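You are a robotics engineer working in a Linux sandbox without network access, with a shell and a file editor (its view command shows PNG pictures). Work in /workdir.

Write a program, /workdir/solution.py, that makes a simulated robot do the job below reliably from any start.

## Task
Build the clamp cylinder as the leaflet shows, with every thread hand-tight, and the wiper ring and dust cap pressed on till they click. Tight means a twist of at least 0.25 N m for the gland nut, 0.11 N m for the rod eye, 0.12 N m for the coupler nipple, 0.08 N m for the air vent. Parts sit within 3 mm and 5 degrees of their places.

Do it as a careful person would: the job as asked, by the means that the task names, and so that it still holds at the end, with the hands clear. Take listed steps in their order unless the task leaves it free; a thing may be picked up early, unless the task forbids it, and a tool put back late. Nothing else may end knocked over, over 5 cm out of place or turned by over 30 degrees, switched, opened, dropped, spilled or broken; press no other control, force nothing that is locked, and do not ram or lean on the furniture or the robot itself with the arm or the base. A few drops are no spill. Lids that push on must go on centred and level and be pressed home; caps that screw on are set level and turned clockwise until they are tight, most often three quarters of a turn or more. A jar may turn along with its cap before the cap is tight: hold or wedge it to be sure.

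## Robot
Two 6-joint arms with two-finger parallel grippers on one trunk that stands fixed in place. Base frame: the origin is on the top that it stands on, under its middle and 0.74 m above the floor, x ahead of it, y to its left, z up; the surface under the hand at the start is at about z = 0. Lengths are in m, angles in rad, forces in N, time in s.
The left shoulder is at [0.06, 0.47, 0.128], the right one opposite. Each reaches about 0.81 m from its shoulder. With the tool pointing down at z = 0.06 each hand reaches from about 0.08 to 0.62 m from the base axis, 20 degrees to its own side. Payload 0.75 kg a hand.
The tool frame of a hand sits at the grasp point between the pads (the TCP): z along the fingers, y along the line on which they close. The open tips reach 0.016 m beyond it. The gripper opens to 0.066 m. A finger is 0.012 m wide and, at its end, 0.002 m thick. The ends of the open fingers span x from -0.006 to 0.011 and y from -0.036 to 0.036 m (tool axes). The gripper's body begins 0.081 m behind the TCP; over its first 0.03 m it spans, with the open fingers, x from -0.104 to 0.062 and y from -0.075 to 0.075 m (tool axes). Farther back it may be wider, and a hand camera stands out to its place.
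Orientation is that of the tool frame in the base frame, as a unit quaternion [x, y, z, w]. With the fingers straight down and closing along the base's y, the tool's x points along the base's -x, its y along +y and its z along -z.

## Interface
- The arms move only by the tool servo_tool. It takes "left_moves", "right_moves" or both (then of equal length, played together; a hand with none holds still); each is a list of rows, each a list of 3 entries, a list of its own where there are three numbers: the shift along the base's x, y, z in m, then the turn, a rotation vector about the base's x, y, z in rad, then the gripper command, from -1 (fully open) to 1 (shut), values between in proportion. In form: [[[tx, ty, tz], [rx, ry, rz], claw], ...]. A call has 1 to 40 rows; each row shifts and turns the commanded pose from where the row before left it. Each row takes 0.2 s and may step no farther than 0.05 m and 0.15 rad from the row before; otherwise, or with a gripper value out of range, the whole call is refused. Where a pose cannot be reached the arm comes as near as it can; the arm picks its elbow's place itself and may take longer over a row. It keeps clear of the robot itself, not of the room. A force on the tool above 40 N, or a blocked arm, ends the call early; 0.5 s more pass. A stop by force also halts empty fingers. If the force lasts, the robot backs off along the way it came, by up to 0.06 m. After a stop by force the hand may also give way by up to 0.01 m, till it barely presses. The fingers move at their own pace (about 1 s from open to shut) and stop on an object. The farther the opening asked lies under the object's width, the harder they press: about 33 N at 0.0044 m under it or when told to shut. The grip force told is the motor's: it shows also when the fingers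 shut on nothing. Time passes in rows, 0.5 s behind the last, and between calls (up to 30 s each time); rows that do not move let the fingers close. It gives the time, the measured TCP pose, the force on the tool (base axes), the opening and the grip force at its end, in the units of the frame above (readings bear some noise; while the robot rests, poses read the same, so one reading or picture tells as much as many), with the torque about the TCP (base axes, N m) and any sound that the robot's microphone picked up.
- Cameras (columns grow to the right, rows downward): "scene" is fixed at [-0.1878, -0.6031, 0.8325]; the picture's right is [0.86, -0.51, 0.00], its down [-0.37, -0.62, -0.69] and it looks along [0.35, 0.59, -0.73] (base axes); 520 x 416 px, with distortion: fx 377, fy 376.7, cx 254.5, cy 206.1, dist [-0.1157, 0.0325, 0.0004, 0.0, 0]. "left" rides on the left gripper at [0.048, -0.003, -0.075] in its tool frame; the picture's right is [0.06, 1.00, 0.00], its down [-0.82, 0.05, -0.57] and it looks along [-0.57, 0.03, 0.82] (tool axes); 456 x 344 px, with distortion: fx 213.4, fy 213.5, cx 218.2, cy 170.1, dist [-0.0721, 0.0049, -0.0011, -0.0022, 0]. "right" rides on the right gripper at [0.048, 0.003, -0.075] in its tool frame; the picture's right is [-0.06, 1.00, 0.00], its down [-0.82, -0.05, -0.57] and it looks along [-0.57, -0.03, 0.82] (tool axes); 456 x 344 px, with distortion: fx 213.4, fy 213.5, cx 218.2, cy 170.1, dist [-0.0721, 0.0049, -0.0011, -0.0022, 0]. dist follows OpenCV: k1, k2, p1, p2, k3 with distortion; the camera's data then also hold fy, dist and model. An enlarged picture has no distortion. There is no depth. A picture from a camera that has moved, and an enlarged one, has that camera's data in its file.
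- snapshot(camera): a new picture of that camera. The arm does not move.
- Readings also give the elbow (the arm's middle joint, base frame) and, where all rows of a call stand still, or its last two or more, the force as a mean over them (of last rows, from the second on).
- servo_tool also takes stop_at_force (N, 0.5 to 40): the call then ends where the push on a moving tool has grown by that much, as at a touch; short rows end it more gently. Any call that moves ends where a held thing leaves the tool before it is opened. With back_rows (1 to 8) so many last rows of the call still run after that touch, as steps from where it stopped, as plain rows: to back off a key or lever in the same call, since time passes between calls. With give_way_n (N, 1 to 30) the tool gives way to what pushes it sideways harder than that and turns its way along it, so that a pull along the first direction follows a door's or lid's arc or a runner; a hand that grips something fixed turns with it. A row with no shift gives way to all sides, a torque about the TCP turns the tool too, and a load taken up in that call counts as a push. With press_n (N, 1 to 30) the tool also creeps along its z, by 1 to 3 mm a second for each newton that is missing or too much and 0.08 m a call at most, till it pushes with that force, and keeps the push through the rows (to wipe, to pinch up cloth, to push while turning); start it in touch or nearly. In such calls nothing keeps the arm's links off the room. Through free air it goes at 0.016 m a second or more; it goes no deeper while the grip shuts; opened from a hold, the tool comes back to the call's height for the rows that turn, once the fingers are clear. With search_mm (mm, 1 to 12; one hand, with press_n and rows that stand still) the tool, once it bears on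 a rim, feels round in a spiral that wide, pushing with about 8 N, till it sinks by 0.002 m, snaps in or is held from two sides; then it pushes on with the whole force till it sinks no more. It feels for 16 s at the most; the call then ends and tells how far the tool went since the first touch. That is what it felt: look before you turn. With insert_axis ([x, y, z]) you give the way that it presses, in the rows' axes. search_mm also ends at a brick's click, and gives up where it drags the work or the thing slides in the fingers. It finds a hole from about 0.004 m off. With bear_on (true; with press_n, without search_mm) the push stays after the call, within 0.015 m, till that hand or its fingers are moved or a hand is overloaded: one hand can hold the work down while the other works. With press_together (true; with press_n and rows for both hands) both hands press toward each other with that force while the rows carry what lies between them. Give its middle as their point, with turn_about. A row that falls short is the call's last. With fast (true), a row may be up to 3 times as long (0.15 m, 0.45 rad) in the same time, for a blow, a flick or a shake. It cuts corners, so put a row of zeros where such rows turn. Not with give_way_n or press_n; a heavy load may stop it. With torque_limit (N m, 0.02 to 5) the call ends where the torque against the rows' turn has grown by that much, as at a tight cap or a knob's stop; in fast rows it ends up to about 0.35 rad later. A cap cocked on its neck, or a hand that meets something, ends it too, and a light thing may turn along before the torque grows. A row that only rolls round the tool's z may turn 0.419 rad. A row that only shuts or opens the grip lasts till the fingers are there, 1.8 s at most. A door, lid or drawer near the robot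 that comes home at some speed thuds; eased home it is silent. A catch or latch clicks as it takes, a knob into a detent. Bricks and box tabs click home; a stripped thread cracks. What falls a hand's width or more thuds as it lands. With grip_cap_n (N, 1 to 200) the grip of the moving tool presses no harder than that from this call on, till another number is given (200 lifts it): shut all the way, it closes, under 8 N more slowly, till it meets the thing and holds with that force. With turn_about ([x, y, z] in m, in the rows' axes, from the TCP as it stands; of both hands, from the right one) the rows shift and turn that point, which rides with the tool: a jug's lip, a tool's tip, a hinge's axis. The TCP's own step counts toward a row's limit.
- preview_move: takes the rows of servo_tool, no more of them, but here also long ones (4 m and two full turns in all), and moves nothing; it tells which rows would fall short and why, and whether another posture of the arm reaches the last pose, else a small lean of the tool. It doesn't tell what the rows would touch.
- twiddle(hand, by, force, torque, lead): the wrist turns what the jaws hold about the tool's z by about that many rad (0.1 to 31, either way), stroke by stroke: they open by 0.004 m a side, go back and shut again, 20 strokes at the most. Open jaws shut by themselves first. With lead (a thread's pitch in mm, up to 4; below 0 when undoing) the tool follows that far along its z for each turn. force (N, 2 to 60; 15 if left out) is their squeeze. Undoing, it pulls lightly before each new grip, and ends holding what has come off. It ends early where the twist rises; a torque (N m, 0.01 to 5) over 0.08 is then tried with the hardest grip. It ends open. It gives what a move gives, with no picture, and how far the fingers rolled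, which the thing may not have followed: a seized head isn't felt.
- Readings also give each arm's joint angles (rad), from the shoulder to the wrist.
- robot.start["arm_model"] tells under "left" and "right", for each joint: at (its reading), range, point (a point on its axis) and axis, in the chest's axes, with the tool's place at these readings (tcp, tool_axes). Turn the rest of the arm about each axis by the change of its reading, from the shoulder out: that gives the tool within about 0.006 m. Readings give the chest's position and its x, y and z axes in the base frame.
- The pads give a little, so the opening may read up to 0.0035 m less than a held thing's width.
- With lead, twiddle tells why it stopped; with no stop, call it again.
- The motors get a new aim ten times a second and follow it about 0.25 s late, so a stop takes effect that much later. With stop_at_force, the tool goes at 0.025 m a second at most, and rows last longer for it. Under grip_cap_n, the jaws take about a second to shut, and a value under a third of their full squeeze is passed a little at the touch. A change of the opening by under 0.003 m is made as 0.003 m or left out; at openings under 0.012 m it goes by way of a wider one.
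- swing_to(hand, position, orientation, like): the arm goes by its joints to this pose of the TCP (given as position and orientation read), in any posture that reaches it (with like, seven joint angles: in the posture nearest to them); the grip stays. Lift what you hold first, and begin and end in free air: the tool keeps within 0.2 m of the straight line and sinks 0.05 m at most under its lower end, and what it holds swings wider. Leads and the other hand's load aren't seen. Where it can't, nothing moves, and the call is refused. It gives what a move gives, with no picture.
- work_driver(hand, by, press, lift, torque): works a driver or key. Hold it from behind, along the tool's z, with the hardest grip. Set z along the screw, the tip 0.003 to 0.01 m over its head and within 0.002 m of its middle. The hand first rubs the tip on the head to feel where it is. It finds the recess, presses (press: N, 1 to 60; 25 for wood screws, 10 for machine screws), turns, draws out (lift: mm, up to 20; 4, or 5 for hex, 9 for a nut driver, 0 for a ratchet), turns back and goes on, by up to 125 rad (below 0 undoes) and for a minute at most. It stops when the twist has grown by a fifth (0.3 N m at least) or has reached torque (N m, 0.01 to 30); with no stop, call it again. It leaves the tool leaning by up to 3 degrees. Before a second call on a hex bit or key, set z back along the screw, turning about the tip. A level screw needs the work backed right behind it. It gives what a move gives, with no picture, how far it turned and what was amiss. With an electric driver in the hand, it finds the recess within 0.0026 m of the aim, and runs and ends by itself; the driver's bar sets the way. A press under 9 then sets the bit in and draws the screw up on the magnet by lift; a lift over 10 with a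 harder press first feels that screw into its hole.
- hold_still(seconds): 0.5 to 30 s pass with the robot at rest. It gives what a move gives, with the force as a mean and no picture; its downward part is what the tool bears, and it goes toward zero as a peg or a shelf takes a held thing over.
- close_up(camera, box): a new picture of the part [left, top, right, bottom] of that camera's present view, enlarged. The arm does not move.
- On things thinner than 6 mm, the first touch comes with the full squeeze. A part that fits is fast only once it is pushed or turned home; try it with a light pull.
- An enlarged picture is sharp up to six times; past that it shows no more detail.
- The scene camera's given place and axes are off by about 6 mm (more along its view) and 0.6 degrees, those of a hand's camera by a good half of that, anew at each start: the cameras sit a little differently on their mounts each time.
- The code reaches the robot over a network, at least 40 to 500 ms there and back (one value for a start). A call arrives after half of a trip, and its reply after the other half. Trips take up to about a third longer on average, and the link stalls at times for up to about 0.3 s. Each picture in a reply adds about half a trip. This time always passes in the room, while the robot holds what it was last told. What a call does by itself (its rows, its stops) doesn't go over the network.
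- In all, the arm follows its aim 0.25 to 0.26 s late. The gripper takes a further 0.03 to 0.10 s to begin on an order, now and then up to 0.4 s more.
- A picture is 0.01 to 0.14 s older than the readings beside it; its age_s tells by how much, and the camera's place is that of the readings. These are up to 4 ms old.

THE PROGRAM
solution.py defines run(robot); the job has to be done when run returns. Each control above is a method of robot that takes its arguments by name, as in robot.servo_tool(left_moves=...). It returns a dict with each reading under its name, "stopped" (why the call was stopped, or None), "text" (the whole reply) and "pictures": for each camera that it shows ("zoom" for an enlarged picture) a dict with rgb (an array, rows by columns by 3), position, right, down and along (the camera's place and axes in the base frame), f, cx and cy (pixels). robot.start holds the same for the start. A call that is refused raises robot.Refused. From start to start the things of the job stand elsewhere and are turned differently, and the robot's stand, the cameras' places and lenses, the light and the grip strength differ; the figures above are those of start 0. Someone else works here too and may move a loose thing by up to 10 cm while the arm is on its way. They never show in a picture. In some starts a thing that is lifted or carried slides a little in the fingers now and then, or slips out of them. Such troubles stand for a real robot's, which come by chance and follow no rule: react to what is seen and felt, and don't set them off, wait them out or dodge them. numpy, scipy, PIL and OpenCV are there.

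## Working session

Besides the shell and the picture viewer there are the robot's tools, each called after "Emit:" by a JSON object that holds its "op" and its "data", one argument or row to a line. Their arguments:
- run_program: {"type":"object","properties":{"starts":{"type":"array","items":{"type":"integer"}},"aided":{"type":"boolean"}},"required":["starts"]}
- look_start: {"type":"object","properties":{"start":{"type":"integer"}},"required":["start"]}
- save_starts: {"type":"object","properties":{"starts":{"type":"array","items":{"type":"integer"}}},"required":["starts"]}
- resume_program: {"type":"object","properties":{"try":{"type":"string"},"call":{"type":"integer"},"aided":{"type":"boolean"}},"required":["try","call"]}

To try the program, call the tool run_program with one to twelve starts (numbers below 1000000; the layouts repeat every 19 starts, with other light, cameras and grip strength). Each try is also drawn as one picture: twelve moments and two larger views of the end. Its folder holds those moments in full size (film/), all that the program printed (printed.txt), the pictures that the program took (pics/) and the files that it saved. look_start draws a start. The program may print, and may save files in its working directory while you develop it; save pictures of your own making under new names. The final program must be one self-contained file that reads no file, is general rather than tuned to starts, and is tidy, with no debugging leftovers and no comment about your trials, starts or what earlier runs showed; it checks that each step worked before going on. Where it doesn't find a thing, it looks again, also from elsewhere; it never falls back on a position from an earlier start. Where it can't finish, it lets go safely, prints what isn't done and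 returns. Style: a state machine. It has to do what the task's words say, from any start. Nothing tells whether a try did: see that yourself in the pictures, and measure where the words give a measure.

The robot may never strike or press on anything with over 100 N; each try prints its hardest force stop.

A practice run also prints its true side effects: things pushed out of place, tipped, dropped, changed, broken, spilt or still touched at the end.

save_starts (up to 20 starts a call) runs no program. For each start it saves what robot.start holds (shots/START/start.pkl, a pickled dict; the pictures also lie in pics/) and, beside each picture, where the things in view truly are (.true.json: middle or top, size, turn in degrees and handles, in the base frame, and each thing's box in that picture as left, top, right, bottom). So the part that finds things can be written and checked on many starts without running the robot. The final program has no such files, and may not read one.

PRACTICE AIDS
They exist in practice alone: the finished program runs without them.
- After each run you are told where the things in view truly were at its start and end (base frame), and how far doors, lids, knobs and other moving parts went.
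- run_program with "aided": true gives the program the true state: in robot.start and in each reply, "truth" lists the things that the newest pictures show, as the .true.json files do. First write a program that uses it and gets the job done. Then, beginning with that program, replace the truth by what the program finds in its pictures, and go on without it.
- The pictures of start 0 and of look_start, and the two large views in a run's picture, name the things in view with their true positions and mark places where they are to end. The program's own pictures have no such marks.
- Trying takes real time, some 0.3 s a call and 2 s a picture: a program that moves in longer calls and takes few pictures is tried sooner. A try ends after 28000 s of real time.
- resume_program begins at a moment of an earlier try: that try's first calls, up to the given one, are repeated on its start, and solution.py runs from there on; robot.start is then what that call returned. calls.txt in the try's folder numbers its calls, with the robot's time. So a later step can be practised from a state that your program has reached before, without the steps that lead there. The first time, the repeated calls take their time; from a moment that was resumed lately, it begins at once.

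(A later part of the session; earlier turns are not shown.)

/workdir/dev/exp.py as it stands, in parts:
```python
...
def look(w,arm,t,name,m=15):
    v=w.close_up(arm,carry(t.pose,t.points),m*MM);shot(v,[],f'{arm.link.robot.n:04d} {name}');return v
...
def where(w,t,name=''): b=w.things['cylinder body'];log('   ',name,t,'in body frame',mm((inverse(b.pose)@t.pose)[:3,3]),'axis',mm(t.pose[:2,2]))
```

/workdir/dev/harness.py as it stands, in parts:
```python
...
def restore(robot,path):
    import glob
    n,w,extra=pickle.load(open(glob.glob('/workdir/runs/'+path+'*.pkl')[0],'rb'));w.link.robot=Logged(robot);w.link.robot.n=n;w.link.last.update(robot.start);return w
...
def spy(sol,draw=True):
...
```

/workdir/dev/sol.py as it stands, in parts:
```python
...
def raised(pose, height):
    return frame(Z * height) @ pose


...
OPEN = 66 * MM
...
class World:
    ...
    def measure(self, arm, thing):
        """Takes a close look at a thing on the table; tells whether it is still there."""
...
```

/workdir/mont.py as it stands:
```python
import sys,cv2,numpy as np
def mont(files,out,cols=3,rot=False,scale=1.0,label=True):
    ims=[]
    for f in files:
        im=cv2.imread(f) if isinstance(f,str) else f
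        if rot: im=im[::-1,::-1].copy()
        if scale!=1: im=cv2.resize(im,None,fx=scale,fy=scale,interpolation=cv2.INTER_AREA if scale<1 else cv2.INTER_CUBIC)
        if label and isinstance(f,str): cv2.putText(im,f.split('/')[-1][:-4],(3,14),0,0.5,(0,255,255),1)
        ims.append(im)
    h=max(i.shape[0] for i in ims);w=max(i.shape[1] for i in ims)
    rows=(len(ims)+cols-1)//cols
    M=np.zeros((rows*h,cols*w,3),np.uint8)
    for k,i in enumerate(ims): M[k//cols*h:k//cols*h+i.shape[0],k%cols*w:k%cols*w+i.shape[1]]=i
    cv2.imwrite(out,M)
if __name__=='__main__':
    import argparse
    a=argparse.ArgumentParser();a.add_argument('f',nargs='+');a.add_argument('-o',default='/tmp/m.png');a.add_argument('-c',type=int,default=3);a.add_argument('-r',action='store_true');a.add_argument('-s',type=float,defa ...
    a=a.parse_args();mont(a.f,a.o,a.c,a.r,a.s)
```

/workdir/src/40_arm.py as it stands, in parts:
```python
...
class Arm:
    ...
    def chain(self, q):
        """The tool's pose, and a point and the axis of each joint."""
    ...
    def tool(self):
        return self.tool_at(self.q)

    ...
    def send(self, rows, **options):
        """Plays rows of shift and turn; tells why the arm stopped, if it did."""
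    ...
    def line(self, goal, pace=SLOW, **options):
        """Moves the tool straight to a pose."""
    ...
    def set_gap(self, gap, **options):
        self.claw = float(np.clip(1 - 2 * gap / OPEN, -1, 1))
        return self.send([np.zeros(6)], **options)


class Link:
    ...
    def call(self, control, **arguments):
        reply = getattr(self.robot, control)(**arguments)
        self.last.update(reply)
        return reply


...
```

```bash
cd /workdir; cat src/65_world.py; cat dev/exp.py dev/harness.py; cat solution.py
```

```text
# ---------------------------------------------------------------- the table and all on it

class World:
    """Knows where things are, looks for them, and moves the arms among them."""

    def __init__(self, robot):
        self.link = Link(robot)
        self.arms = [Arm(self.link, side) for side in ("left", "right")]
        self.things = {thing.name: thing for thing in (
            Thing("cylinder body", "grey", turned=False),
            Thing("fitting holder", "wood", turned=False),
            Thing("air vent", "brass", (90, 0, 180), False),
            Thing("coupler nipple", "grey", (90, 0, 180), False),
            Thing("rod eye", "grey", (97, 0), False),
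            Thing("dust cap", "red", (0, 180, 90)),
            Thing("piston rod", "grey", (0, 95)),
            Thing("stop tube", "grey", (0, 90)),
            Thing("return spring", "green", (0, 90)),
            Thing("guide bush", "brass", (0, 180, 77)),
            Thing("rod seal", "blue", (0, 90)),
            Thing("gland nut", "grey", (0, 180, 90)),
            Thing("wiper ring", "grey", (0, 180, 90)))}
        self.fixed = [(TRUNK, np.eye(4))] + [
            (ARM_FOOT, frame(arm.shoulder * [1, 1, 0])) for arm in self.arms]
        self.leaflet = None
        self.sightings = []

    def bodies(self, without=()):
        """All that is known to stand about, the arms and what they hold left out."""
        found = self.fixed + ([] if self.leaflet is None else [(SHAPES["leaflet"], self.leaflet)])
        return found + [thing.body for thing in self.things.values() if thing.pose is not None
                        and thing not in without and thing.parent not in self.arms]

    def near(self, view, thing, place):
        """The bodies that may hide a thing at some place from a view."""
        load = self.load(view.arm)
        found = [load.body] if load not in (None, thing) else []
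        sight = np.linspace(place, view.pose[:3, 3], 15)
        for body in self.bodies([thing]):
            if clearance(sight, [body], 1.0) < thing.size.max() / 2 + 15 * MM:
                found.append(body)
        return found

    def lost(self):
        return [thing for thing in self.things.values() if thing.spot is thing.parent is None]

    # looking

    def snapshot(self, arm):
        return View(self.link.call("snapshot", camera=arm.side)["pictures"][arm.side], arm)

    def close_up(self, arm, points, margin):
        """An enlarged view of some points and a margin around them."""
        lens = arm.lens
        seen = carry(inverse(arm.tool @ arm.mount), points)
        slopes = seen[:, :2] / np.maximum(seen[:, 2:], 0.02)
        slopes = slopes * (1 + lens["dist"][0] * np.minimum((slopes ** 2).sum(1, keepdims=True), 2))
        pixels = slopes * lens["f"] + [lens["cx"], lens["cy"]]
        size = np.array(np.shape(lens["rgb"])[1::-1])
        span = np.ptp(pixels, axis=0) + 2 * margin * lens["f"] / max(seen[:, 2].mean(), 0.02)
        half = size / 2 * np.clip((span / size).max(), 1 / 6, 0.95)
        middle = np.clip((pixels.min(0) + pixels.max(0)) / 2, half, size - half)
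        corners = [int(round(value)) for value in np.r_[middle - half, middle + half]]
        return View(self.link.call("close_up", camera=arm.side, box=corners)["pictures"]["zoom"], arm)

    def spread(self, arm):
        """How far a resting thing may seem to be from level and from the table."""
        count = len({tuple(s.q) for s in self.sightings if s.arm is arm})
        height, tilt = (1 * MM, 0.01) if count > 4 else (8 * MM, 0.05)
        return [5 * MM, 5 * MM, height, tilt, tilt, 0.15]

    def note(self, thing, fit):
        """Takes in a fit of a thing on the table."""
        pose = thing.levelled(fit.pose)
        doubt = 4 * MM + 5 * self.spread(fit.view.arm)[2]
        if thing.spot is None or norm(pose[:3, 3] - thing.pose[:3, 3]) > doubt \
                or norm(difference(pose, thing.pose)[3:]) > 0.3:
            thing.put_at(pose)
        if fit.score > 0.3:
            self.sightings.append(Sighting(fit, thing.spot))

    def inspect(self, arm):
        """Takes a picture, follows the known things in it and looks for the lost ones."""
        view = self.snapshot(arm)
        table = cv2.morphologyEx((view.tint("table") > 0.7).astype(np.uint8), cv2.MORPH_OPEN,
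                                 np.ones((7, 7), np.uint8))
        if not table.any():
            return view
        todo = cv2.fillConvexPoly(0 * table, cv2.convexHull(cv2.findNonZero(table)), 1) > 0
        held = [thing.body for thing in self.things.values() if thing.parent is arm]
        robot = view.fingers() + held + self.fixed + arm.bodies(view.q)[3:]
        todo &= ~grown(view.cover(robot), 5)
        noted = []
        for tint in TINTS:
            queue = blobs(todo & (view.tint(tint) > 0.5))
            while queue:
                pixels = queue.pop(0)
                mask = np.zeros_like(todo)
                mask[pixels[:, 1], pixels[:, 0]] = True
                if table[grown(mask, 7) & ~grown(mask, 3)].mean() < 0.3 \
                        or np.percentile(view.tint(tint)[mask], 80) < 0.9:
                    continue
                thing, fit = self.identify(view, tint, pixels, noted)
                if thing:
                    noted.append(thing)
                    self.note(thing, fit)
                    todo &= ~grown(view.cover([(thing.shape, fit.pose)]), 2)
                    queue += blobs(mask & todo)
        calibrate(self.arms, self.sightings, 5)
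        return view

    def identify(self, view, tint, pixels, noted):
        """Which thing a patch of some tint shows, and its fit."""
        centre, reach = pixels.mean(0), np.ptp(pixels, axis=0).max() / 3 + 3
        spread, likely = self.spread(view.arm), []
        place = view.on_level(centre, 0.02)
        if unit(view.pose[:3, 3] - place)[2] < 0.6:
            return None, None
        for thing in self.things.values():
            if thing.tint == tint and thing not in noted and thing.parent is None:
                pose = thing.resting(view.on_level(centre, thing.centre[2]), 0, thing.tilts[0])
                if 0.3 < len(pixels) / max(view.cover([(thing.shape, pose)]).sum(), 1) < 3:
                    likely.append(thing)
        for thing in likely:
            if thing.spot:
                shift = view.on_level(centre, thing.middle[2]) - thing.middle
                if norm(shift) < 5 * spread[2] + thing.size.max() / 2:
                    fit = match(view, thing, [frame(shift) @ thing.pose], reach, spread,
                                self.near(view, thing, thing.middle))
                    if fit and fit.quality > 0.4:
                        return thing, fit
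        if all(thing.spot for thing in likely):
            return None, None
        close = self.close_up(view.arm, view.on_level(pixels, 0.02), 15 * MM)
        best = None, None
        for thing in likely:
            tilts = thing.tilts[:1] if thing.last_seen is None else thing.tilts
            guesses = []
            for pose in thing.ways_to_rest(place, tilts):
                middle = carry(pose, thing.centre)
                guesses.append(frame(view.on_level(centre, middle[2]) - middle) @ pose)
            fit = match(close, thing, guesses, reach * close.f / view.f, spread,
                        self.near(close, thing, place))
            if fit and fit.quality > (best[1].quality if best[1] else 0.5):
                best = thing, fit
        return best

    def measure(self, arm, thing):
        """Takes a close look at a thing on the table; tells whether it is still there."""
        view = self.close_up(arm, carry(thing.pose, thing.points), 8 * MM)
        fit = match(view, thing, [thing.pose], 6 * MM / view.pixel_size(thing.middle),
                    self.spread(arm), self.near(view, thing, thing.middle))
        if fit is None or fit.quality < 0.4:
            return False
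        self.note(thing, fit)
        calibrate(self.arms, self.sightings)
        return True

    def locate_leaflet(self, views):
        """Finds the leaflet as the patch of its size where no view shows the table."""
        xs, ys = np.arange(-0.1, 0.9, 4 * MM), np.arange(-0.75, 0.75, 4 * MM)
        cells = grid(xs, ys, [0.0])
        bare, shown = np.zeros(len(cells)), np.zeros(len(cells), bool)
        for view in views:
            pixels = view.project(cells)
            inside = view.contains(pixels) & (unit(view.pose[:3, 3] - cells)[:, 2] > 0.4)
            u, v = pixels[inside].round().astype(int).T
            bare[inside] += view.tint("table")[v, u] > 0.7
            shown[inside] |= ~grown(view.cover(view.fingers()), 5)[v, u]
        bare = np.minimum(bare / 2, 1).reshape(len(xs), -1).astype(np.float32)
        offsets, best = square(0.26, 65), (-np.inf, None)
        for yaw in np.radians(np.arange(-130, -49, 2)):
            x, y = (offsets @ rot(Z * yaw)[:2, :2]).T
            foot = (abs(x) < 0.21) & (abs(y) < 0.096)
            rim = (abs(x) < 0.24) & (abs(y + 0.05) < 0.076) & ~foot
            kernel = (rim / rim.sum() - 4 * foot / foot.sum()).reshape(131, 131)
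            merit = cv2.filter2D(bare, -1, kernel.astype(np.float32), borderType=cv2.BORDER_CONSTANT)
            if merit.max() > best[0]:
                best = merit.max(), frame(cells[merit.argmax()], rot(Z * yaw))
        self.leaflet = best[1]
        return best[0]

    def survey(self):
        """Looks over the whole table with both hands, which also calibrates them."""
        for arm in self.arms:
            arm.follow(arm.paced([arm.q, arm.aloft(arm.q[0], 0.28), arm.aloft(0, 0.25)], FAST))
        cells, views = self.table_cells(), []
        for arm in self.arms:
            wanted = np.where(cells[:, 1] * np.sign(arm.shoulder[1]) > -0.1, 1, 0.15)
            tour = list(itertools.islice(self.outlooks(arm, cells, wanted), 9))
            while tour:
                self.go(arm, tour.pop(np.argmin([abs(q - arm.q).max() for q in tour])))
                views.append(self.inspect(arm))
            self.park(arm)
        calibrate(self.arms, self.sightings, 5)
        self.locate_leaflet(views)

    def find(self, thing):
        """Looks for a lost thing, first around where it was last seen, then everywhere."""
        cells = self.table_cells()
        last = np.zeros(3) if thing.last_seen is None else thing.last_seen
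        nearby = np.exp(-(norm((cells - last)[:, :2], axis=1) / 0.15) ** 2)
        for wanted, count in ((nearby, 3), (np.ones(len(cells)), 9)):
            for arm in sorted(self.arms, key=lambda arm: norm(arm.shoulder - last)):
                for q in itertools.islice(self.outlooks(arm, cells, wanted), count):
                    self.go(arm, q)
                    self.inspect(arm)
                    if thing.pose is not None:
                        return
                self.park(arm)
        raise Trouble(f"the {thing} is nowhere to be seen")

    def table_cells(self):
        cells = grid(np.arange(-0.06, 0.54, 0.03), np.arange(-0.57, 0.58, 0.03), [0.005])
        return cells[~hidden(cells, Z, [(shape, pose) for shape, pose in self.fixed[1:]])]

    def outlooks(self, arm, cells, wanted):
        """High postures, each chosen to show much of what the earlier ones did not."""
        view = View(arm.lens, arm)
        free, options, chosen = ~grown(view.cover(view.fingers()), 15), [], []
        screens, inward = self.bodies(), -np.sign(arm.shoulder[1])
        for waist, radius, yaw, tilt in grid(np.radians(np.arange(-15, 80, 15)), (0.2, 0.28, 0.36, 0.44),
                                             np.radians(np.arange(-150, 151, 30)), (-0.35, 0, 0.3)):
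            view.q = arm.aloft(waist * inward, radius, yaw, tilt)
            if view.q is None or clearance(carry(view.tool, PALM_SKIN), self.fixed, 0.06) < 0.05 \
                    or clearance(carry(view.tool, PALM_SKIN), [WALLS]) < 0.02:
                continue
            pixels, eye = view.project(cells), view.pose[:3, 3]
            shown = view.contains(pixels, 25) & (unit(eye - cells)[:, 2] > 0.75)
            shown[shown] = free[tuple(pixels[shown, ::-1].astype(int).T)]
            options.append((view.q, eye, shown))
        while options:
            q = chosen[-1] if chosen else arm.q
            merits = [(wanted[shown] ** 2).sum() / (1 + 0.1 * abs(option - q).max())
                      * (1 + 0.4 * min([1.5] + [abs(option - old)[3:].max() for old in chosen]))
                      for option, _, shown in options]
            q, eye, shown = options.pop(np.argmax(merits))
            shown[shown] = ~hidden(cells[shown], eye, screens)
            wanted = np.where(shown, 0.4 * wanted, wanted)
            chosen.append(q)
            yield q

    # moving

    def load(self, arm):
        return next((thing for thing in self.things.values() if thing.parent is arm), None)

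    def obstacles(self, arm, without=()):
        others = [body for other in self.arms if other is not arm for body in other.bodies(other.q)]
        return self.bodies(without) + others + [WALLS]

    def room(self, arm, q, obstacles, gap=None, loaded=True):
        """How much room hand, load and forearm have at a posture, up to 3 cm."""
        tool, joints, _ = arm.chain(q + arm.offsets)
        points, load = hand_skin(arm.gap if gap is None else gap), self.load(arm)
        if load and loaded:
            points = np.vstack([points, carry(load.local, load.points)])
        points = carry(tool, points)
        floor = 0.265 if self.leaflet is None else 0
        forearm = clearance(np.linspace(joints[2], joints[3], 8), obstacles, 0.07) - 0.04
        return min(clearance(points, obstacles), points[:, 2].min() - floor, forearm)

    def route(self, arm, goal):
        """Joint vectors that lead to a goal by the shortest way with room to spare."""
        obstacles, start = self.obstacles(arm), arm.q
        ends = min(self.room(arm, q, obstacles) for q in (start, goal))
        best = np.inf, None
        for height, radius in ((0, 1), (0.09, 1), (0.14, 1), (0.19, 1), (0.24, 1), (0.31, 1),
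                               (0.31, 0.36), (0.33, 0.26)):
            up, down = (arm.rising(q, height, radius) for q in (start, goal))
            count = 3 + int(abs(down[-1] - up[-1]) @ [25, 25, 25, 10, 10, 6])
            across = list(np.linspace(up[-1], down[-1], count))
            path = up + across[1:-1] + down[::-1]
            cost = abs(np.diff(path, axis=0) * [2, 2, 2, 1, 1, 0.3]).max(1).sum()
            if cost >= best[0]:
                continue
            tight = min(self.room(arm, q, obstacles) for q in across)
            least = min([tight] + [self.room(arm, q, obstacles) for q in up + down])
            cost += 150 * (0.03 - tight)
            if least > min(8 * MM, ends - 1.5 * MM) and cost < best[0]:
                best = cost, path
        if best[1] is None:
            raise Trouble("no free way for the arm")
        return best[1]

    def go(self, arm, goal):
        """Moves through free air to a posture."""
        for _ in range(3):
            stop = arm.follow(arm.paced(self.route(arm, goal), FAST))
            if stop:
                raise Trouble(stop)
            if norm(difference(arm.tool, arm.tool_at(goal)) * [1, 1, 1, .2, .2, .2]) < 0.025:
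                return
        raise Trouble(f"the {arm.side} arm did not get there")

    def park(self, arm):
        self.go(arm, arm.aloft(0, 0.25))
import sol
from sol import *
from harness import *
GR={"piston rod":(18,90,2.5,200),"stop tube":(26,10,2.5,200),"return spring":(35.4,22,2.5,15),"guide bush":(46,11,2.5,200),"rod seal":(30,2,2.5,4),
    "gland nut":(58,8,1,200),"wiper ring":(35,3,2.5,15),"dust cap":(23,9,2.5,10),"cylinder body":(52,85,2.5,200),
    "air vent":(17,10.5,1,200),"coupler nipple":(22,11.5,1,200),"rod eye":(16,26,1,200)}
def choose(w,arm,poses,rise,gap,without,cost=lambda P:0):
    obs=w.obstacles(arm,without);best=(-9,None)
    for P in poses:
        qs=[arm.solve(raised(P,h)) for h in(0,rise/2,rise)]
        if any(q is None for q in qs): continue
        pts=hand_skin(gap)
        room=min(clearance(carry(arm.tool_at(q),pts),obs) for q in qs)
        m=min(room,.012)+.1*room-.0012*abs(qs[0][5])-.002*abs(qs[0][3])-cost(P)
        if m>best[0]: best=(m,P,room)
    log('  choose room',mm(best[2]),'q',arm.solve(best[1]).round(2))
    return best[1]
def over(P,tips,dx,yaw):
    R=pointing(yaw);return frame(P[:3,3]+Z*(tips+16)*MM-R[:,0]*dx*MM,R)
def stage(arm,G,hs,pace=SLOW,**o):
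    for h in hs:
        s=arm.line(raised(G,h*MM),pace,**o);log('     at',h,'miss',mm(difference(arm.tool,raised(G,h*MM))))
        if s: return s
def settle(arm,G,**k):
    n=arm.link.robot.n;m=difference(arm.tool,G);arm.settle(G,**k);log('     settled',mm(m),'->',mm(difference(arm.tool,G)),'in',arm.link.robot.n-n)
def pick(w,arm,t,yaws=None,lift=40):
    width,tips,dx,cap=GR[t.name];gap=min(OPEN,(width+20)*MM)
    rise=max(0.045,t.size[2]-tips*MM+0.012) if t.name!='piston rod' else .085
    if yaws is None: yaws=np.arange(24)*PI/12
    G=choose(w,arm,[over(t.pose,tips,dx,y) for y in yaws],rise,gap,[t]);yaw=heading(-G[:3,0])
    arm.claw=1-2*gap/OPEN
    w.go(arm,arm.solve(raised(G,rise+.015)));stage(arm,G,[rise*1e3])
    if t.spot and not w.measure(arm,t):
        t.lose();arm.line(raised(arm.tool,.08));w.find(t);return pick(w,arm,t,yaws,lift)
    G=over(t.pose,tips,dx,yaw);stage(arm,G,[14,5,0]);settle(arm,G,aside=1.3*MM,height=1.5*MM)
    arm.set_gap(0,grip_cap_n=cap)
    t.put_on(arm,inverse(arm.tool)@t.pose)
    arm.line(raised(arm.tool,lift*MM))
    held(w,arm,t)
def held(w,arm,t):
    pts=carry(t.pose,t.points);view=w.close_up(arm,pts,5*MM)
    f=Fit(view,t.shape,t.pose,[2*MM,1*MM,2*MM,.03,.08,.08],axes=view.tool[:3,:3],reach=3*MM)
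    loc=inverse(view.tool)@f.pose
    log('   held',t,f'e{f.score:.2f} n{f.count}',mm(loc[:3,3]),'axis',mm(loc[:3,2]),'change',mm(difference(loc,t.local)))
    shot(view,[(t.shape,f.pose)],f'{arm.link.robot.n:04d} held {t}')
    if f.score>.3: t.local=loc
def tool_for(t,target,yaw):
    """tool pose that puts the held thing at target (any spin)"""
    R=pointing(yaw);a=R@t.local[:3,2];R=rot(unit(np.cross(a,Z))*angle_between(a,Z))@R
    return frame(target[:3,3]-R@t.local[:3,3],R)
def hover(w,arm,t,at,rise,yaws=None):
    b=w.things['cylinder body'];tg=lambda:b.pose@frame(np.array(at)*MM)
    if yaws is None: yaws=np.arange(24)*PI/12
    G=choose(w,arm,[tool_for(t,tg(),y) for y in yaws],rise*MM,arm.gap,[x for x in w.things.values() if x is b or x.parent is b]);yaw=heading(-G[:3,0])
    w.go(arm,arm.solve(raised(G,rise*MM+.008)));stage(arm,G,[rise])
    held(w,arm,t);assert w.measure(arm,b)
    return tool_for(t,tg(),yaw)
def release(w,arm,t,up,by=16):
    b=w.things['cylinder body'];t.put_on(b,inverse(b.pose)@t.pose);log('   left at',mm(t.local[:3,3]))
    arm.set_gap(min(OPEN,arm.gap+by*MM));arm.line(raised(arm.tool,up*MM))
def look(w,arm,t,name,m=15):
    v=w.close_up(arm,carry(t.pose,t.points),m*MM);shot(v,[],f'{arm.link.robot.n:04d} {name}');return v
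def press(arm,n,rows=5,**o): return arm.send([np.zeros(6)]*rows,press_n=n,**o)
def where(w,t,name=''): b=w.things['cylinder body'];log('   ',name,t,'in body frame',mm((inverse(b.pose)@t.pose)[:3,3]),'axis',mm(t.pose[:2,2]))
"""dev only: logs calls and pictures"""
import pickle,numpy as np,cv2,time
np.set_printoptions(precision=4,suppress=True,linewidth=200)
class Logged:
    def __init__(s,robot):
        s._r=robot;s.start=robot.start;s.Refused=robot.Refused;s.f=open('log.pkl','wb');s.n=0;s.put('start',{},robot.start)
    def put(s,name,a,r):
        r=dict(r)
        if r.get('pictures'):
            r['pictures']={k:dict(p,rgb=cv2.imencode('.png',np.asarray(p['rgb']))[1]) for k,p in r['pictures'].items()}
        pickle.dump((s.n,name,a,r),s.f);s.f.flush()
    def __getattr__(s,name):
        def f(**a):
            r=getattr(s._r,name)(**a);s.n+=1;s.put(name,a,r);return r
        return f
def load(d):
    f=open(d+'/log.pkl','rb');out=[]
    while 1:
        try: e=pickle.load(f)
        except EOFError: return out
        for p in (e[3].get('pictures') or {}).values(): p['rgb']=cv2.imdecode(p['rgb'],1)
        out.append(e)
def spy_match(sol):
    m0=sol.match
    def m(view,thing,guesses,*a):
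        f=m0(view,thing,guesses,*a)
        if view.f>220: print('   zoom',view.arm.link.robot.n,thing.name,'-' if f is None else f'q{f.quality:.2f} e{f.score:.2f} n{f.count} {sol.carry(f.pose,thing.centre).round(3)}')
        return f
    sol.match=m
def save(w,name,extra=None):
    r=w.link.robot;w.link.robot=None;pickle.dump((r.n,w,extra),open(f'ck_{name}_{r.n}.pkl','wb'));w.link.robot=r
def restore(robot,path):
    import glob
    n,w,extra=pickle.load(open(glob.glob('/workdir/runs/'+path+'*.pkl')[0],'rb'));w.link.robot=Logged(robot);w.link.robot.n=n;w.link.last.update(robot.start);return w
_log=None
def log(*a):
    global _log
    if _log is None: _log=open('dbg.txt','a')
    print(*a,file=_log,flush=True)
def mm(x): return (np.asarray(x)*1e3).round(1)
def shot(view,bodies,name,others=(),sc=1):
    im=cv2.resize(view.rgb[:,:,::-1].copy(),None,fx=sc,fy=sc)
    for sh,P in bodies:
        for u in view.outline(sh,P,others)[1]: cv2.circle(im,tuple(np.round(((u+.5)*sc-.5)*16).astype(int)),16,(0,255,0),-1,cv2.LINE_AA,4)
    cv2.putText(im,name,(4,14),0,.5,(255,255,0),1);cv2.imwrite(f'v_{name.replace(" ","_")}.png',im)
def spy(sol,draw=True):
    m0=sol.match
    def m(view,thing,guesses,reach,spread,others,*a,**k):
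        f=m0(view,thing,guesses,reach,spread,others,*a,**k)
        if view.f>220:
            n=view.arm.link.robot.n
            log('   zoom',n,thing.name,'-' if f is None else f'q{f.quality:.2f} e{f.score:.2f} n{f.count} {mm(sol.carry(f.pose,thing.centre))}',mm(sol.difference(f.pose,guesses[0])) if f and len(guesses)==1 else '')
            if draw and len(guesses)==1: shot(view,[(thing.shape,f.pose if f else guesses[0])],f'{n:04d} {thing.name}',others)
        return f
    sol.match=m
    c0=sol.Link.call
    def c(s,control,**a):
        r=c0(s,control,**a)
        if control not in('snapshot','close_up'):
            side=a.get('hand') or ('left' if 'left_moves' in a else 'right')
            log('  ',s.robot.n,f"t{r['time']:.0f}",control[:5],side[0],len(a.get(side+'_moves',[])),{k:v for k,v in a.items() if 'moves' not in k and k!='hand'} or '',mm(r[side+'_position']),'F',' '.join(f'{x:.0f}' for x in r[side+'_ft_force']),'Tz',r[side+'_ft_torque'][2],'roll',r[side+'_joint angles'][6],'gap',round(r[side+'_finger_gap']*1e3,1),round(r[side+'_grip_force']),r['stopped'] or '',' '.join(l for l in r['text'].split('\n') if not l.startswith(('time','left','right','chest','pictures','stopped')))[:300],{k:v for k,v in r.items() if not k.startswith(('left','right','chest')) and k not in('time','text','pictures','stopped','truth')} or '')
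        return r
    sol.Link.call=c
import sys; sys.path.insert(0,'/workdir/dev')
from exp import *
def run(robot):
    spy(sol);w=restore(robot,'017_start10/ck_parked');L,R=w.arms;T=w.things;b=T['cylinder body']
    t=T['guide bush'];pick(w,R,t)
    G=hover(w,R,t,(0,0,98),95);settle(R,raised(G,.09),ahead=.03)
    stage(R,G,[65,20]);press(R,5);where(w,t);release(w,R,t,75,12);t.local=frame(Z*.098);look(w,R,t,'bush in');save(w,'bushin')
    t=T['rod seal'];pick(w,R,t)
    G=hover(w,R,t,(0,0,120),72);settle(R,raised(G,.067),ahead=.018)
    stage(R,G,[40,10]);press(R,5);where(w,t);release(w,R,t,75,12);look(w,R,t,'seal in');save(w,'sealin')
    t=T['gland nut'];pick(w,R,t)
    G=hover(w,R,t,(0,0,99),95);settle(R,raised(G,.09),ahead=.024)
    stage(R,G,[45,25]);settle(R,raised(G,.02),ahead=.024);save(w,'nutover',G)
    press(R,5);where(w,t);look(w,R,t,'nut on');save(w,'nuton',G)
```

```bash
cd /workdir; ls runs; ls runs/024_start10 | head -50; cat runs/024_start10/printed.txt | head; tail -25 runs/024_start10/dbg.txt | cut -c1-250; ls pics | head
```

```text
002_start1
003_start1
004_start0
005_start0
006_start0
007_start0
008_start0
008_start2
008_start3
009_start1
011_start0
012_start1
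012_start11
012_start12
012_start13
012_start17
012_start5
012_start8
013_start6
014_start2
015_start10
016_start10
017_start10
018_start10
019_start10
020_start10
021_start10
022_start10
023_start10
024_start10
calls.txt
ck_bushin_190.pkl
ck_nuton_241.pkl
ck_nutover_239.pkl
ck_sealin_217.pkl
dbg.txt
film
film.png
log.pkl
pics
printed.txt
solution.py
v_0152_guide_bush.png
v_0162_guide_bush.png
v_0176_held_guide_bush.png
v_0179_held_guide_bush.png
v_0180_cylinder_body.png
v_0190_bush_in.png
v_0193_rod_seal.png
v_0199_held_rod_seal.png
v_0202_held_rod_seal.png
v_0203_cylinder_body.png
v_0217_seal_in.png
v_0220_gland_nut.png
v_0226_held_gland_nut.png
v_0229_held_gland_nut.png
v_0230_cylinder_body.png
v_0241_nut_on.png
     settled [ 0.6  0.5 -0.1 -1.6  0.1 -4.8] -> [ 0.6  0.5 -0.1 -1.6  0.1 -4.8] in 0
   224 t370 servo r 1 {'grip_cap_n': 200} [ 129.1 -341.1   22.4] F -0 -2 8 Tz -0.01 roll 0.037 gap 57.7 33   
   225 t372 servo r 6  [ 128.6 -340.1   60.1] F 1 -1 -6 Tz 0.03 roll 0.04 gap 57.7 33   
   held gland nut e0.68 n408 [ 1.9 -0.  22.6] axis [   -1.1    -0.4 -1000. ] change [ 0.3 -0.3 -1.1  0.2  2.   0.1]
  choose room 30.0 q [ 1.23  0.58  1.08  0.05  1.5  -0.02]
   227 t378 servo r 17  [220.3  18.  213.8] F -3 -12 -8 Tz -0.05 roll -0.024 gap 57.7 32   
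   228 t379 servo r 1  [220.6  16.8 208. ] F 6 15 0 Tz -0.07 roll -0.024 gap 57.7 33   
     at 95 miss [  1.5   2.3  -8.3 -20.8   6.6  -0.3]
   held gland nut e0.65 n403 [ 1.9 -0.  22.7] axis [   -3.1     0.7 -1000. ] change [ 0.1 -0.   0.1  1.1  2.   0.9]
   zoom 230 cylinder body q0.84 e0.71 n200 [215.    6.8  57. ] [ 0.1 -0.1  0.4 -0.8  0.9 -0.2]
   231 t381 servo r 1  [218.7  14.2 210.7] F 6 13 2 Tz 0.04 roll -0.024 gap 57.7 33   
     settled [  1.5   2.3  -3.3 -23.    6.1  -0.3] -> [-0.1 -0.3 -0.5 -0.6  0.3  1. ] in 1
   232 t383 servo r 6  [217.8  12.3 171.6] F 4 11 2 Tz -0.06 roll -0.024 gap 57.7 32   
     at 45 miss [-0.6 -2.1  5.5 15.6 -5.8  0.9]
   233 t384 servo r 4  [218.7  14.8 167.4] F 1 1 16 Tz 0.05 roll -0.024 gap 57.7 33   
     at 25 miss [  0.3   0.4  21.4  39.3 -13.3   0.8]
   234 t386 servo r 4  [218.6  14.3 135.8] F 1 -2 6 Tz -0.01 roll -0.024 gap 57.7 33   
   235 t387 servo r 1  [218.   12.9 135.4] F -1 -4 -5 Tz 0.04 roll -0.024 gap 57.7 34   
   236 t388 servo r 1  [217.7  12.8 135.9] F -1 -5 -5 Tz -0.02 roll -0.024 gap 57.7 33   
   237 t388 servo r 1  [217.8  14.2 137.2] F -2 -4 -6 Tz 0.0 roll -0.024 gap 57.7 32   
   238 t389 servo r 1  [219.4  14.8 136.2] F 4 10 -2 Tz 0.05 roll -0.024 gap 57.7 33   
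   239 t390 servo r 1  [219.   14.2 139.3] F 5 9 -3 Tz 0.07 roll -0.024 gap 57.7 34   
     settled [  0.3   0.4  26.4  39.3 -13.3   0.8] -> [ 0.6 -0.1 -1.8 -3.2 -2.   0.8] in 6
   240 t392 servo r 5 {'press_n': 5} [219.   14.4 135.1] F 4 9 4 Tz 0.04 roll -0.024 gap 57.7 33   
     gland nut in body frame [ -0.6   0.8 113. ] axis [ -8.1 -16.2]
```

View /workdir/start0/pics/000_scene.png

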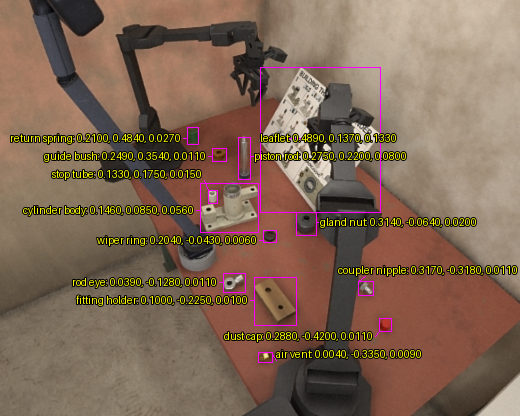

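```bash
cd /workdir; ls runs/002_start1/pics runs/003_start1/pics | head -70; ls /tmp/*.png | head -40
```

```text
runs/002_start1/pics:
000_left.json
000_left.png
000_right.json
000_right.png
000_scene.json
000_scene.png

runs/003_start1/pics:
000_left.json
000_left.png
000_right.json
000_right.png
000_scene.json
000_scene.png
001_zoom.json
001_zoom.png
002_zoom.json
002_zoom.png
003_zoom.json
003_zoom.png
004_zoom.json
004_zoom.png
005_zoom.json
005_zoom.png
006_zoom.json
006_zoom.png
007_zoom.json
007_zoom.png
008_zoom.json
008_zoom.png
009_zoom.json
009_zoom.png
010_zoom.json
010_zoom.png
011_zoom.json
011_zoom.png
/tmp/a.png
/tmp/b.png
/tmp/z.png
```

```bash
cd /workdir; ls runs/00[4-9]*/pics/*zoom.png | wc -l; python3 mont.py runs/003_start1/pics/*zoom.png -c 4 -s 0.5 -o /tmp/a.png; for d in runs/00[4-6]*; do echo $d; ls $d/pics/*.png | wc -l; done
```

```text
62
runs/004_start0
16
runs/005_start0
3
runs/006_start0
39
```

View /tmp/a.png

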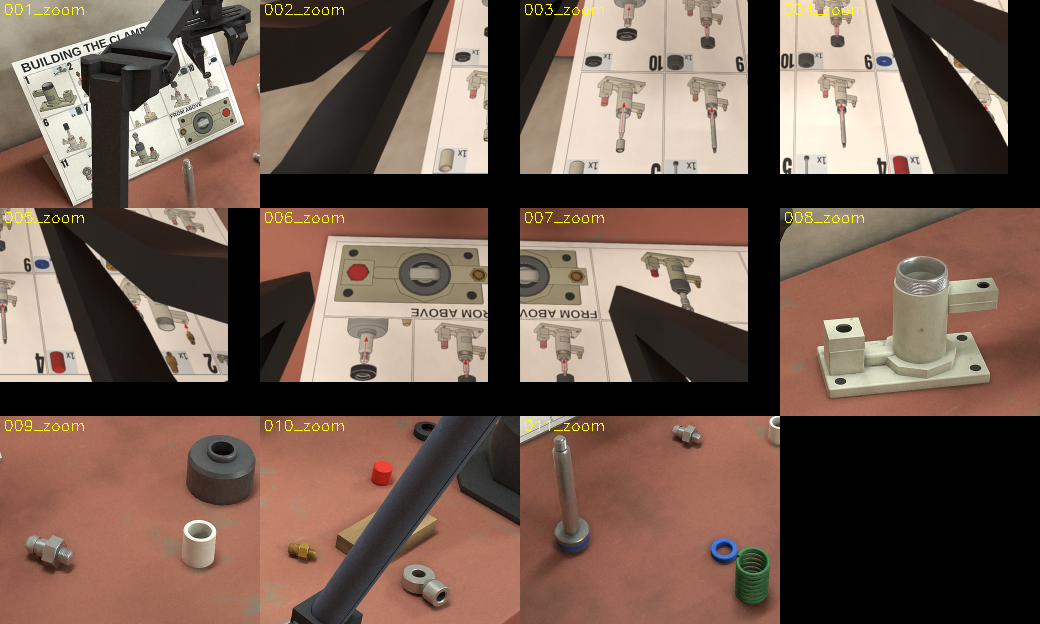

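```bash
cd /workdir; cat > solution.py <<'EOF'
import sys; sys.path.insert(0,'/workdir/dev')
from exp import *
def roll(arm,a,step=.3,**o):
    n=int(abs(a)/step)+1;z=arm.tool[:3,2]
    return arm.send([np.r_[0,0,0,z*a/n]]*n,**o)
def run(robot):
    spy(sol);w=restore(robot,'024_start10/ck_nuton');L,R=w.arms;T=w.things;b=T['cylinder body']
    t=T['gland nut']
    for k in range(4):
        roll(R,.7,press_n=8,torque_limit=.4);where(w,t)
    look(w,R,t,'a',30)
    for j in range(3):
        R.set_gap(OPEN);roll(R,-5.6,.4);R.set_gap(0)
        for k in range(4):
            s=roll(R,1.4,press_n=8,torque_limit=.4);where(w,t)
            if s: break
        look(w,R,t,'b',30)
        if s: break
    R.set_gap(OPEN);R.line(raised(R.tool,.07));w.measure(R,b);look(w,R,t,'c',30)
EOF
```

```text
(no output)
```

Emit:
{"op": "resume_program", "data": {
  "try": "024_start10",
  "call": 241
}}

```text
start 10: the program ran to its end; ended at 412 s after 14 calls; force stops 0; side effects: none; picture: runs/025_start10/film.png
truly, at the start (base frame, m): cylinder body middle [0.217, 0.006, 0.056], turned -89.0 degrees; piston rod middle [0.222, 0.146, 0.08], turned 176.0 degrees; stop tube middle [0.087, 0.164, 0.015], turned 129.0 degrees; return spring middle [0.172, 0.371, 0.027], turned 107.0 degrees; guide bush middle [0.299, -0.049, 0.011], turned 89.0 degrees; rod seal middle [0.121, -0.048, 0.004], turned 141.0 degrees; coupler nipple middle [0.096, -0.103, 0.011], turned 107.0 degrees; air vent middle [0.273, -0.387, 0.009], turned 112.0 degrees; dust cap middle [0.317, -0.176, 0.011], turned -98.0 degrees; gland nut middle [0.13, -0.338, 0.02], turned 80.0 degrees; wiper ring middle [0.226, -0.198, 0.006], turned 82.0 degrees; rod eye middle [0.233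, -0.125, 0.011], turned -57.0 degrees; leaflet middle [0.453, 0.107, 0.133], turned -95.0 degrees; fitting holder middle [0.1, -0.225, 0.01], turned -90.0 degrees
truly, at the end (base frame, m): cylinder body middle [0.217, 0.007, 0.056], turned -90.0 degrees; piston rod middle [0.217, 0.019, 0.104], turned 149.0 degrees; stop tube middle [0.217, 0.019, 0.059], turned 80.0 degrees; return spring middle [0.218, 0.02, 0.071], turned 65.0 degrees; guide bush middle [0.217, 0.019, 0.109], turned 74.0 degrees; rod seal middle [0.217, 0.019, 0.136], turned 71.0 degrees; coupler nipple middle [0.096, -0.103, 0.011], turned 107.0 degrees; air vent middle [0.273, -0.387, 0.009], turned 112.0 degrees; dust cap middle [0.317, -0.176, 0.011], turned -98.0 degrees; gland nut middle [0.218, 0.019, 0.131], turned -59.0 degrees; wiper ring middle [0.226, -0.198, 0.006], turned 82.0 degrees; rod eye middle [0.233, -0.125, 0.011], turned -57.0 degrees; leaflet middle [0.453, 0.107, 0.133], turned -95.0 degrees; fitting holder middle [0.1, -0.225, 0.01], turned -90.0 degrees
```

```bash
cd /workdir/runs/025_start10; cut -c1-330 dbg.txt; python3 /workdir/mont.py v_*.png -c 4 -s 0.7 -o /tmp/a.png
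```

```text
   242 t394 servo r 3 {'press_n': 8, 'torque_limit': 0.4} [220.5  13.5 133.2] F 3 7 5 Tz 0.16 roll 0.675 gap 57.7 33   
     gland nut in body frame [ -1.    1.9 111.5] axis [-35.  -38.4]
   243 t395 servo r 3 {'press_n': 8, 'torque_limit': 0.4} [220.5  11.2 132.1] F 2 1 6 Tz 0.13 roll 1.384 gap 57.7 33   
     gland nut in body frame [ -0.7   2.1 110.7] axis [-61.5 -60.7]
   244 t396 servo r 3 {'press_n': 8, 'torque_limit': 0.4} [219.1   9.5 130.8] F 1 -4 7 Tz 0.25 roll 2.098 gap 57.7 33   
     gland nut in body frame [ -0.6   1.8 109.8] axis [-87.7 -74.8]
   245 t398 servo r 3 {'press_n': 8, 'torque_limit': 0.4} [217.6   9.9 129.7] F 1 -3 3 Tz 0.17 roll 2.819 gap 57.7 33   
     gland nut in body frame [ -2.2   2.1 109.4] axis [-119.3  -90.7]
   247 t399 servo r 1  [217.8  13.9 130.3] F 1 0 1 Tz 0.1 roll 2.827 gap 65.9 0   
   248 t403 servo r 14  [215.7  13.1 120.6] F -0 -1 -3 Tz -0.07 roll -2.751 gap 65.9 0   
   249 t404 servo r 1  [217.5  12.6 121.5] F 0 0 1 Tz -0.05 roll -2.752 gap 57.3 33   
   250 t407 servo r 5 {'press_n': 8, 'torque_limit': 0.4} [220.4  11.3 116.5] F -0 1 1 Tz -0.05 roll -1.36 gap 55.8 31 stopped in row 5 (right hand): the torque grew by the amount asked; the commanded pose is now the measured one  {'stopped in row 5 (right hand)': 'the torque grew by the amount asked; the commanded pose is now t
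     gland nut in body frame [-2.4  8.5 97.9] axis [-219.2 -122.1]
   252 t408 servo r 1  [220.4  11.3 116.5] F 0 -1 0 Tz 0.01 roll -1.36 gap 65.5 0   
   253 t411 servo r 9  [220.4  13.4 179.8] F 0 1 -3 Tz -0.07 roll -1.396 gap 65.5 0   
   zoom 254 cylinder body q0.82 e0.71 n251 [214.9   7.3  57.3] [ 0.2  0.6  0.8  0.4 -0.5 -8.8]
```

View /tmp/a.png

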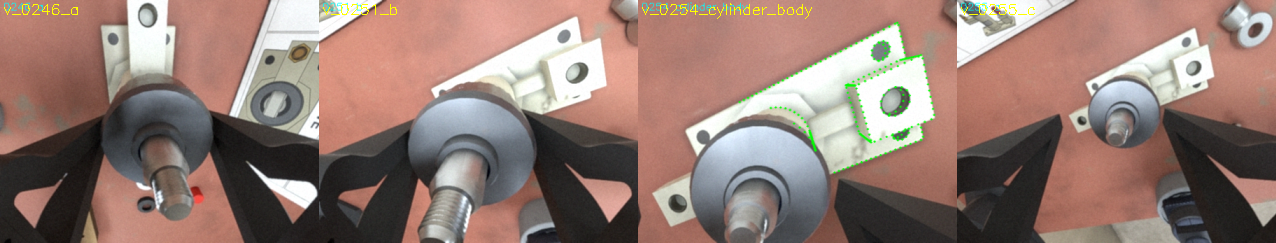

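```bash
cd /workdir; cat >> dev/exp.py <<'EOF'
def roll(arm,a,step=.3,**o):
    n=int(abs(a)/step)+1;z=arm.chain(arm.q)[0][:3,2]
    return arm.send([np.r_[0,0,0,z*a/n]]*n,**o)
EOF
sed -i "s/{k:v for k,v in r.items() if not k.startswith(('left','right','chest')) and k not in('time','text','pictures','stopped','truth')} or ''/{k:v for k,v in r.items() if not k.startswith(('left','right','chest','stopped')) and k not in('time','text','pictures','truth')} or ''/" dev/harness.py
cat > solution.py <<'EOF'
import sys; sys.path.insert(0,'/workdir/dev')
from exp import *
def run(robot):
    spy(sol);w=restore(robot,'024_start10/ck_nuton');L,R=w.arms;T=w.things;b=T['cylinder body']
    t=T['gland nut']
    for k in range(4):
        roll(R,.7,press_n=8,torque_limit=.4);where(w,t)
    look(w,R,t,'a',30)
    for j in range(4):
        R.set_gap(OPEN);roll(R,-5.6,.4);R.set_gap(0)
        for k in range(4):
            s=roll(R,1.4,press_n=8,torque_limit=.4);where(w,t)
            if s: break
        look(w,R,t,'b',30)
        if s: break
    R.set_gap(OPEN);R.line(raised(R.tool,.07));w.measure(R,b);look(w,R,t,'c',30)
EOF
```

```text
(no output)
```

Emit:
{"op": "resume_program", "data": {
  "try": "024_start10",
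  "call": 241
}}

```text
start 10: the program ran to its end; ended at 415 s after 16 calls; force stops 0; side effects: none; picture: runs/026_start10/film.png
truly, at the start (base frame, m): cylinder body middle [0.217, 0.006, 0.056], turned -89.0 degrees; piston rod middle [0.222, 0.146, 0.08], turned 176.0 degrees; stop tube middle [0.087, 0.164, 0.015], turned 129.0 degrees; return spring middle [0.172, 0.371, 0.027], turned 107.0 degrees; guide bush middle [0.299, -0.049, 0.011], turned 89.0 degrees; rod seal middle [0.121, -0.048, 0.004], turned 141.0 degrees; coupler nipple middle [0.096, -0.103, 0.011], turned 107.0 degrees; air vent middle [0.273, -0.387, 0.009], turned 112.0 degrees; dust cap middle [0.317, -0.176, 0.011], turned -98.0 degrees; gland nut middle [0.13, -0.338, 0.02], turned 80.0 degrees; wiper ring middle [0.226, -0.198, 0.006], turned 82.0 degrees; rod eye middle [0.233, -0.125, 0.011], turned -57.0 degrees; leaflet middle [0.453, 0.107, 0.133], turned -95.0 degrees; fitting holder middle [0.1, -0.225, 0.01], turned -90.0 degrees
truly, at the end (base frame, m): cylinder body middle [0.217, 0.007, 0.056], turned -90.0 degrees; piston rod middle [0.217, 0.019, 0.104], turned 154.0 degrees; coupler nipple middle [0.096, -0.103, 0.011], turned 107.0 degrees; air vent middle [0.273, -0.387, 0.009], turned 112.0 degrees; dust cap middle [0.317, -0.176, 0.011], turned -98.0 degrees; gland nut middle [0.217, 0.019, 0.127], turned 99.0 degrees; wiper ring middle [0.226, -0.198, 0.006], turned 82.0 degrees; rod eye middle [0.233, -0.125, 0.011], turned -57.0 degrees; leaflet middle [0.453, 0.107, 0.133], turned -95.0 degrees; fitting holder middle [0.1, -0.225, 0.01], turned -90.0 degrees
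```

```bash
cd /workdir/runs/026_start10; cut -c1-260 dbg.txt; python3 /workdir/mont.py v_*.png -c 4 -s 0.6 -o /tmp/a.png
```

```text
   242 t394 servo r 3 {'press_n': 8, 'torque_limit': 0.4} [220.4  13.9 133.5] F 1 0 -0 Tz 0.09 roll 0.677 gap 57.7 33   
     gland nut in body frame [ -0.8   1.5 111.6] axis [-24.3 -13.1]
   243 t395 servo r 3 {'press_n': 8, 'torque_limit': 0.4} [220.2  12.4 131.6] F 2 2 7 Tz 0.14 roll 1.379 gap 57.7 32   
     gland nut in body frame [ -0.5   1.3 109.7] axis [-36.1  -5.8]
   244 t396 servo r 3 {'press_n': 8, 'torque_limit': 0.4} [219.6  11.4 130.9] F -0 -6 4 Tz 0.16 roll 2.091 gap 57.7 33   
     gland nut in body frame [ -0.4   1.5 109.3] axis [-52.7   4.8]
   245 t398 servo r 3 {'press_n': 8, 'torque_limit': 0.4} [217.8  10.7 130.1] F -2 -12 4 Tz 0.14 roll 2.8 gap 57.7 33   
     gland nut in body frame [ -0.2   1.3 108.7] axis [-69.6  12.5]
   247 t399 servo r 1  [218.1  13.6 127.3] F -0 -2 1 Tz 0.08 roll 2.805 gap 65.9 0   
   248 t403 servo r 14  [216.9  15.6 117.3] F 3 8 1 Tz -0.05 roll -2.773 gap 65.9 0   
   249 t404 servo r 1  [218.8  14.4 115.9] F 3 9 0 Tz -0.03 roll -2.775 gap 55.4 33   
   250 t406 servo r 5 {'press_n': 8, 'torque_limit': 0.4} [220.2  10.3 113.4] F -1 -8 2 Tz 0.31 roll -1.388 gap 55.4 33   
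     gland nut in body frame [ 3.6  6.7 92.8] axis [-120.    60.5]
   251 t408 servo r 5 {'press_n': 8, 'torque_limit': 0.4} [216.5   9.7 106.5] F -4 -13 6 Tz 0.41 roll 0.023 gap 53.4 27   
     gland nut in body frame [ 5.6  0.9 85.9] axis [-127.7   87. ]
   252 t410 servo r 5 {'press_n': 8, 'torque_limit': 0.4} [216.9  12.6 106.2] F 1 0 -0 Tz -0.26 roll 0.749 gap 53.4 27 stopped in row 4 (right hand): the torque grew by the amount asked; the commanded pose is now the measured one  
     gland nut in body frame [ 1.9  0.3 85.5] axis [-132.3   81.3]
   254 t411 servo r 1  [218.7  11.1 106.4] F -1 -4 -1 Tz 0.0 roll 0.742 gap 65.5 0   
   255 t414 servo r 9  [218.8  14.3 176.5] F -3 -10 -2 Tz -0.08 roll 0.705 gap 65.5 0   
   zoom 256 cylinder body q0.81 e0.69 n337 [215.7   7.7  57.3] [ 0.9  0.7  0.7 -2.9  0.7 -6.8]
```

```bash
cd /workdir; cat > solution.py <<'EOF'
import sys; sys.path.insert(0,'/workdir/dev')
from exp import *
def run(robot):
    spy(sol);w=restore(robot,'024_start10/ck_nuton');L,R=w.arms;T=w.things;b=T['cylinder body']
    t=T['gland nut']
    for k in range(4):
        r=w.link.call('twiddle',hand='right',by=6.3,force=25,torque=.35,lead=2);where(w,t);print(r['text'])
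        R.claw=-1
        look(w,R,t,'a',30)
    R.set_gap(OPEN);R.line(raised(R.tool,.07));w.measure(R,b);look(w,R,t,'c',30)
EOF
```

```text
(no output)
```

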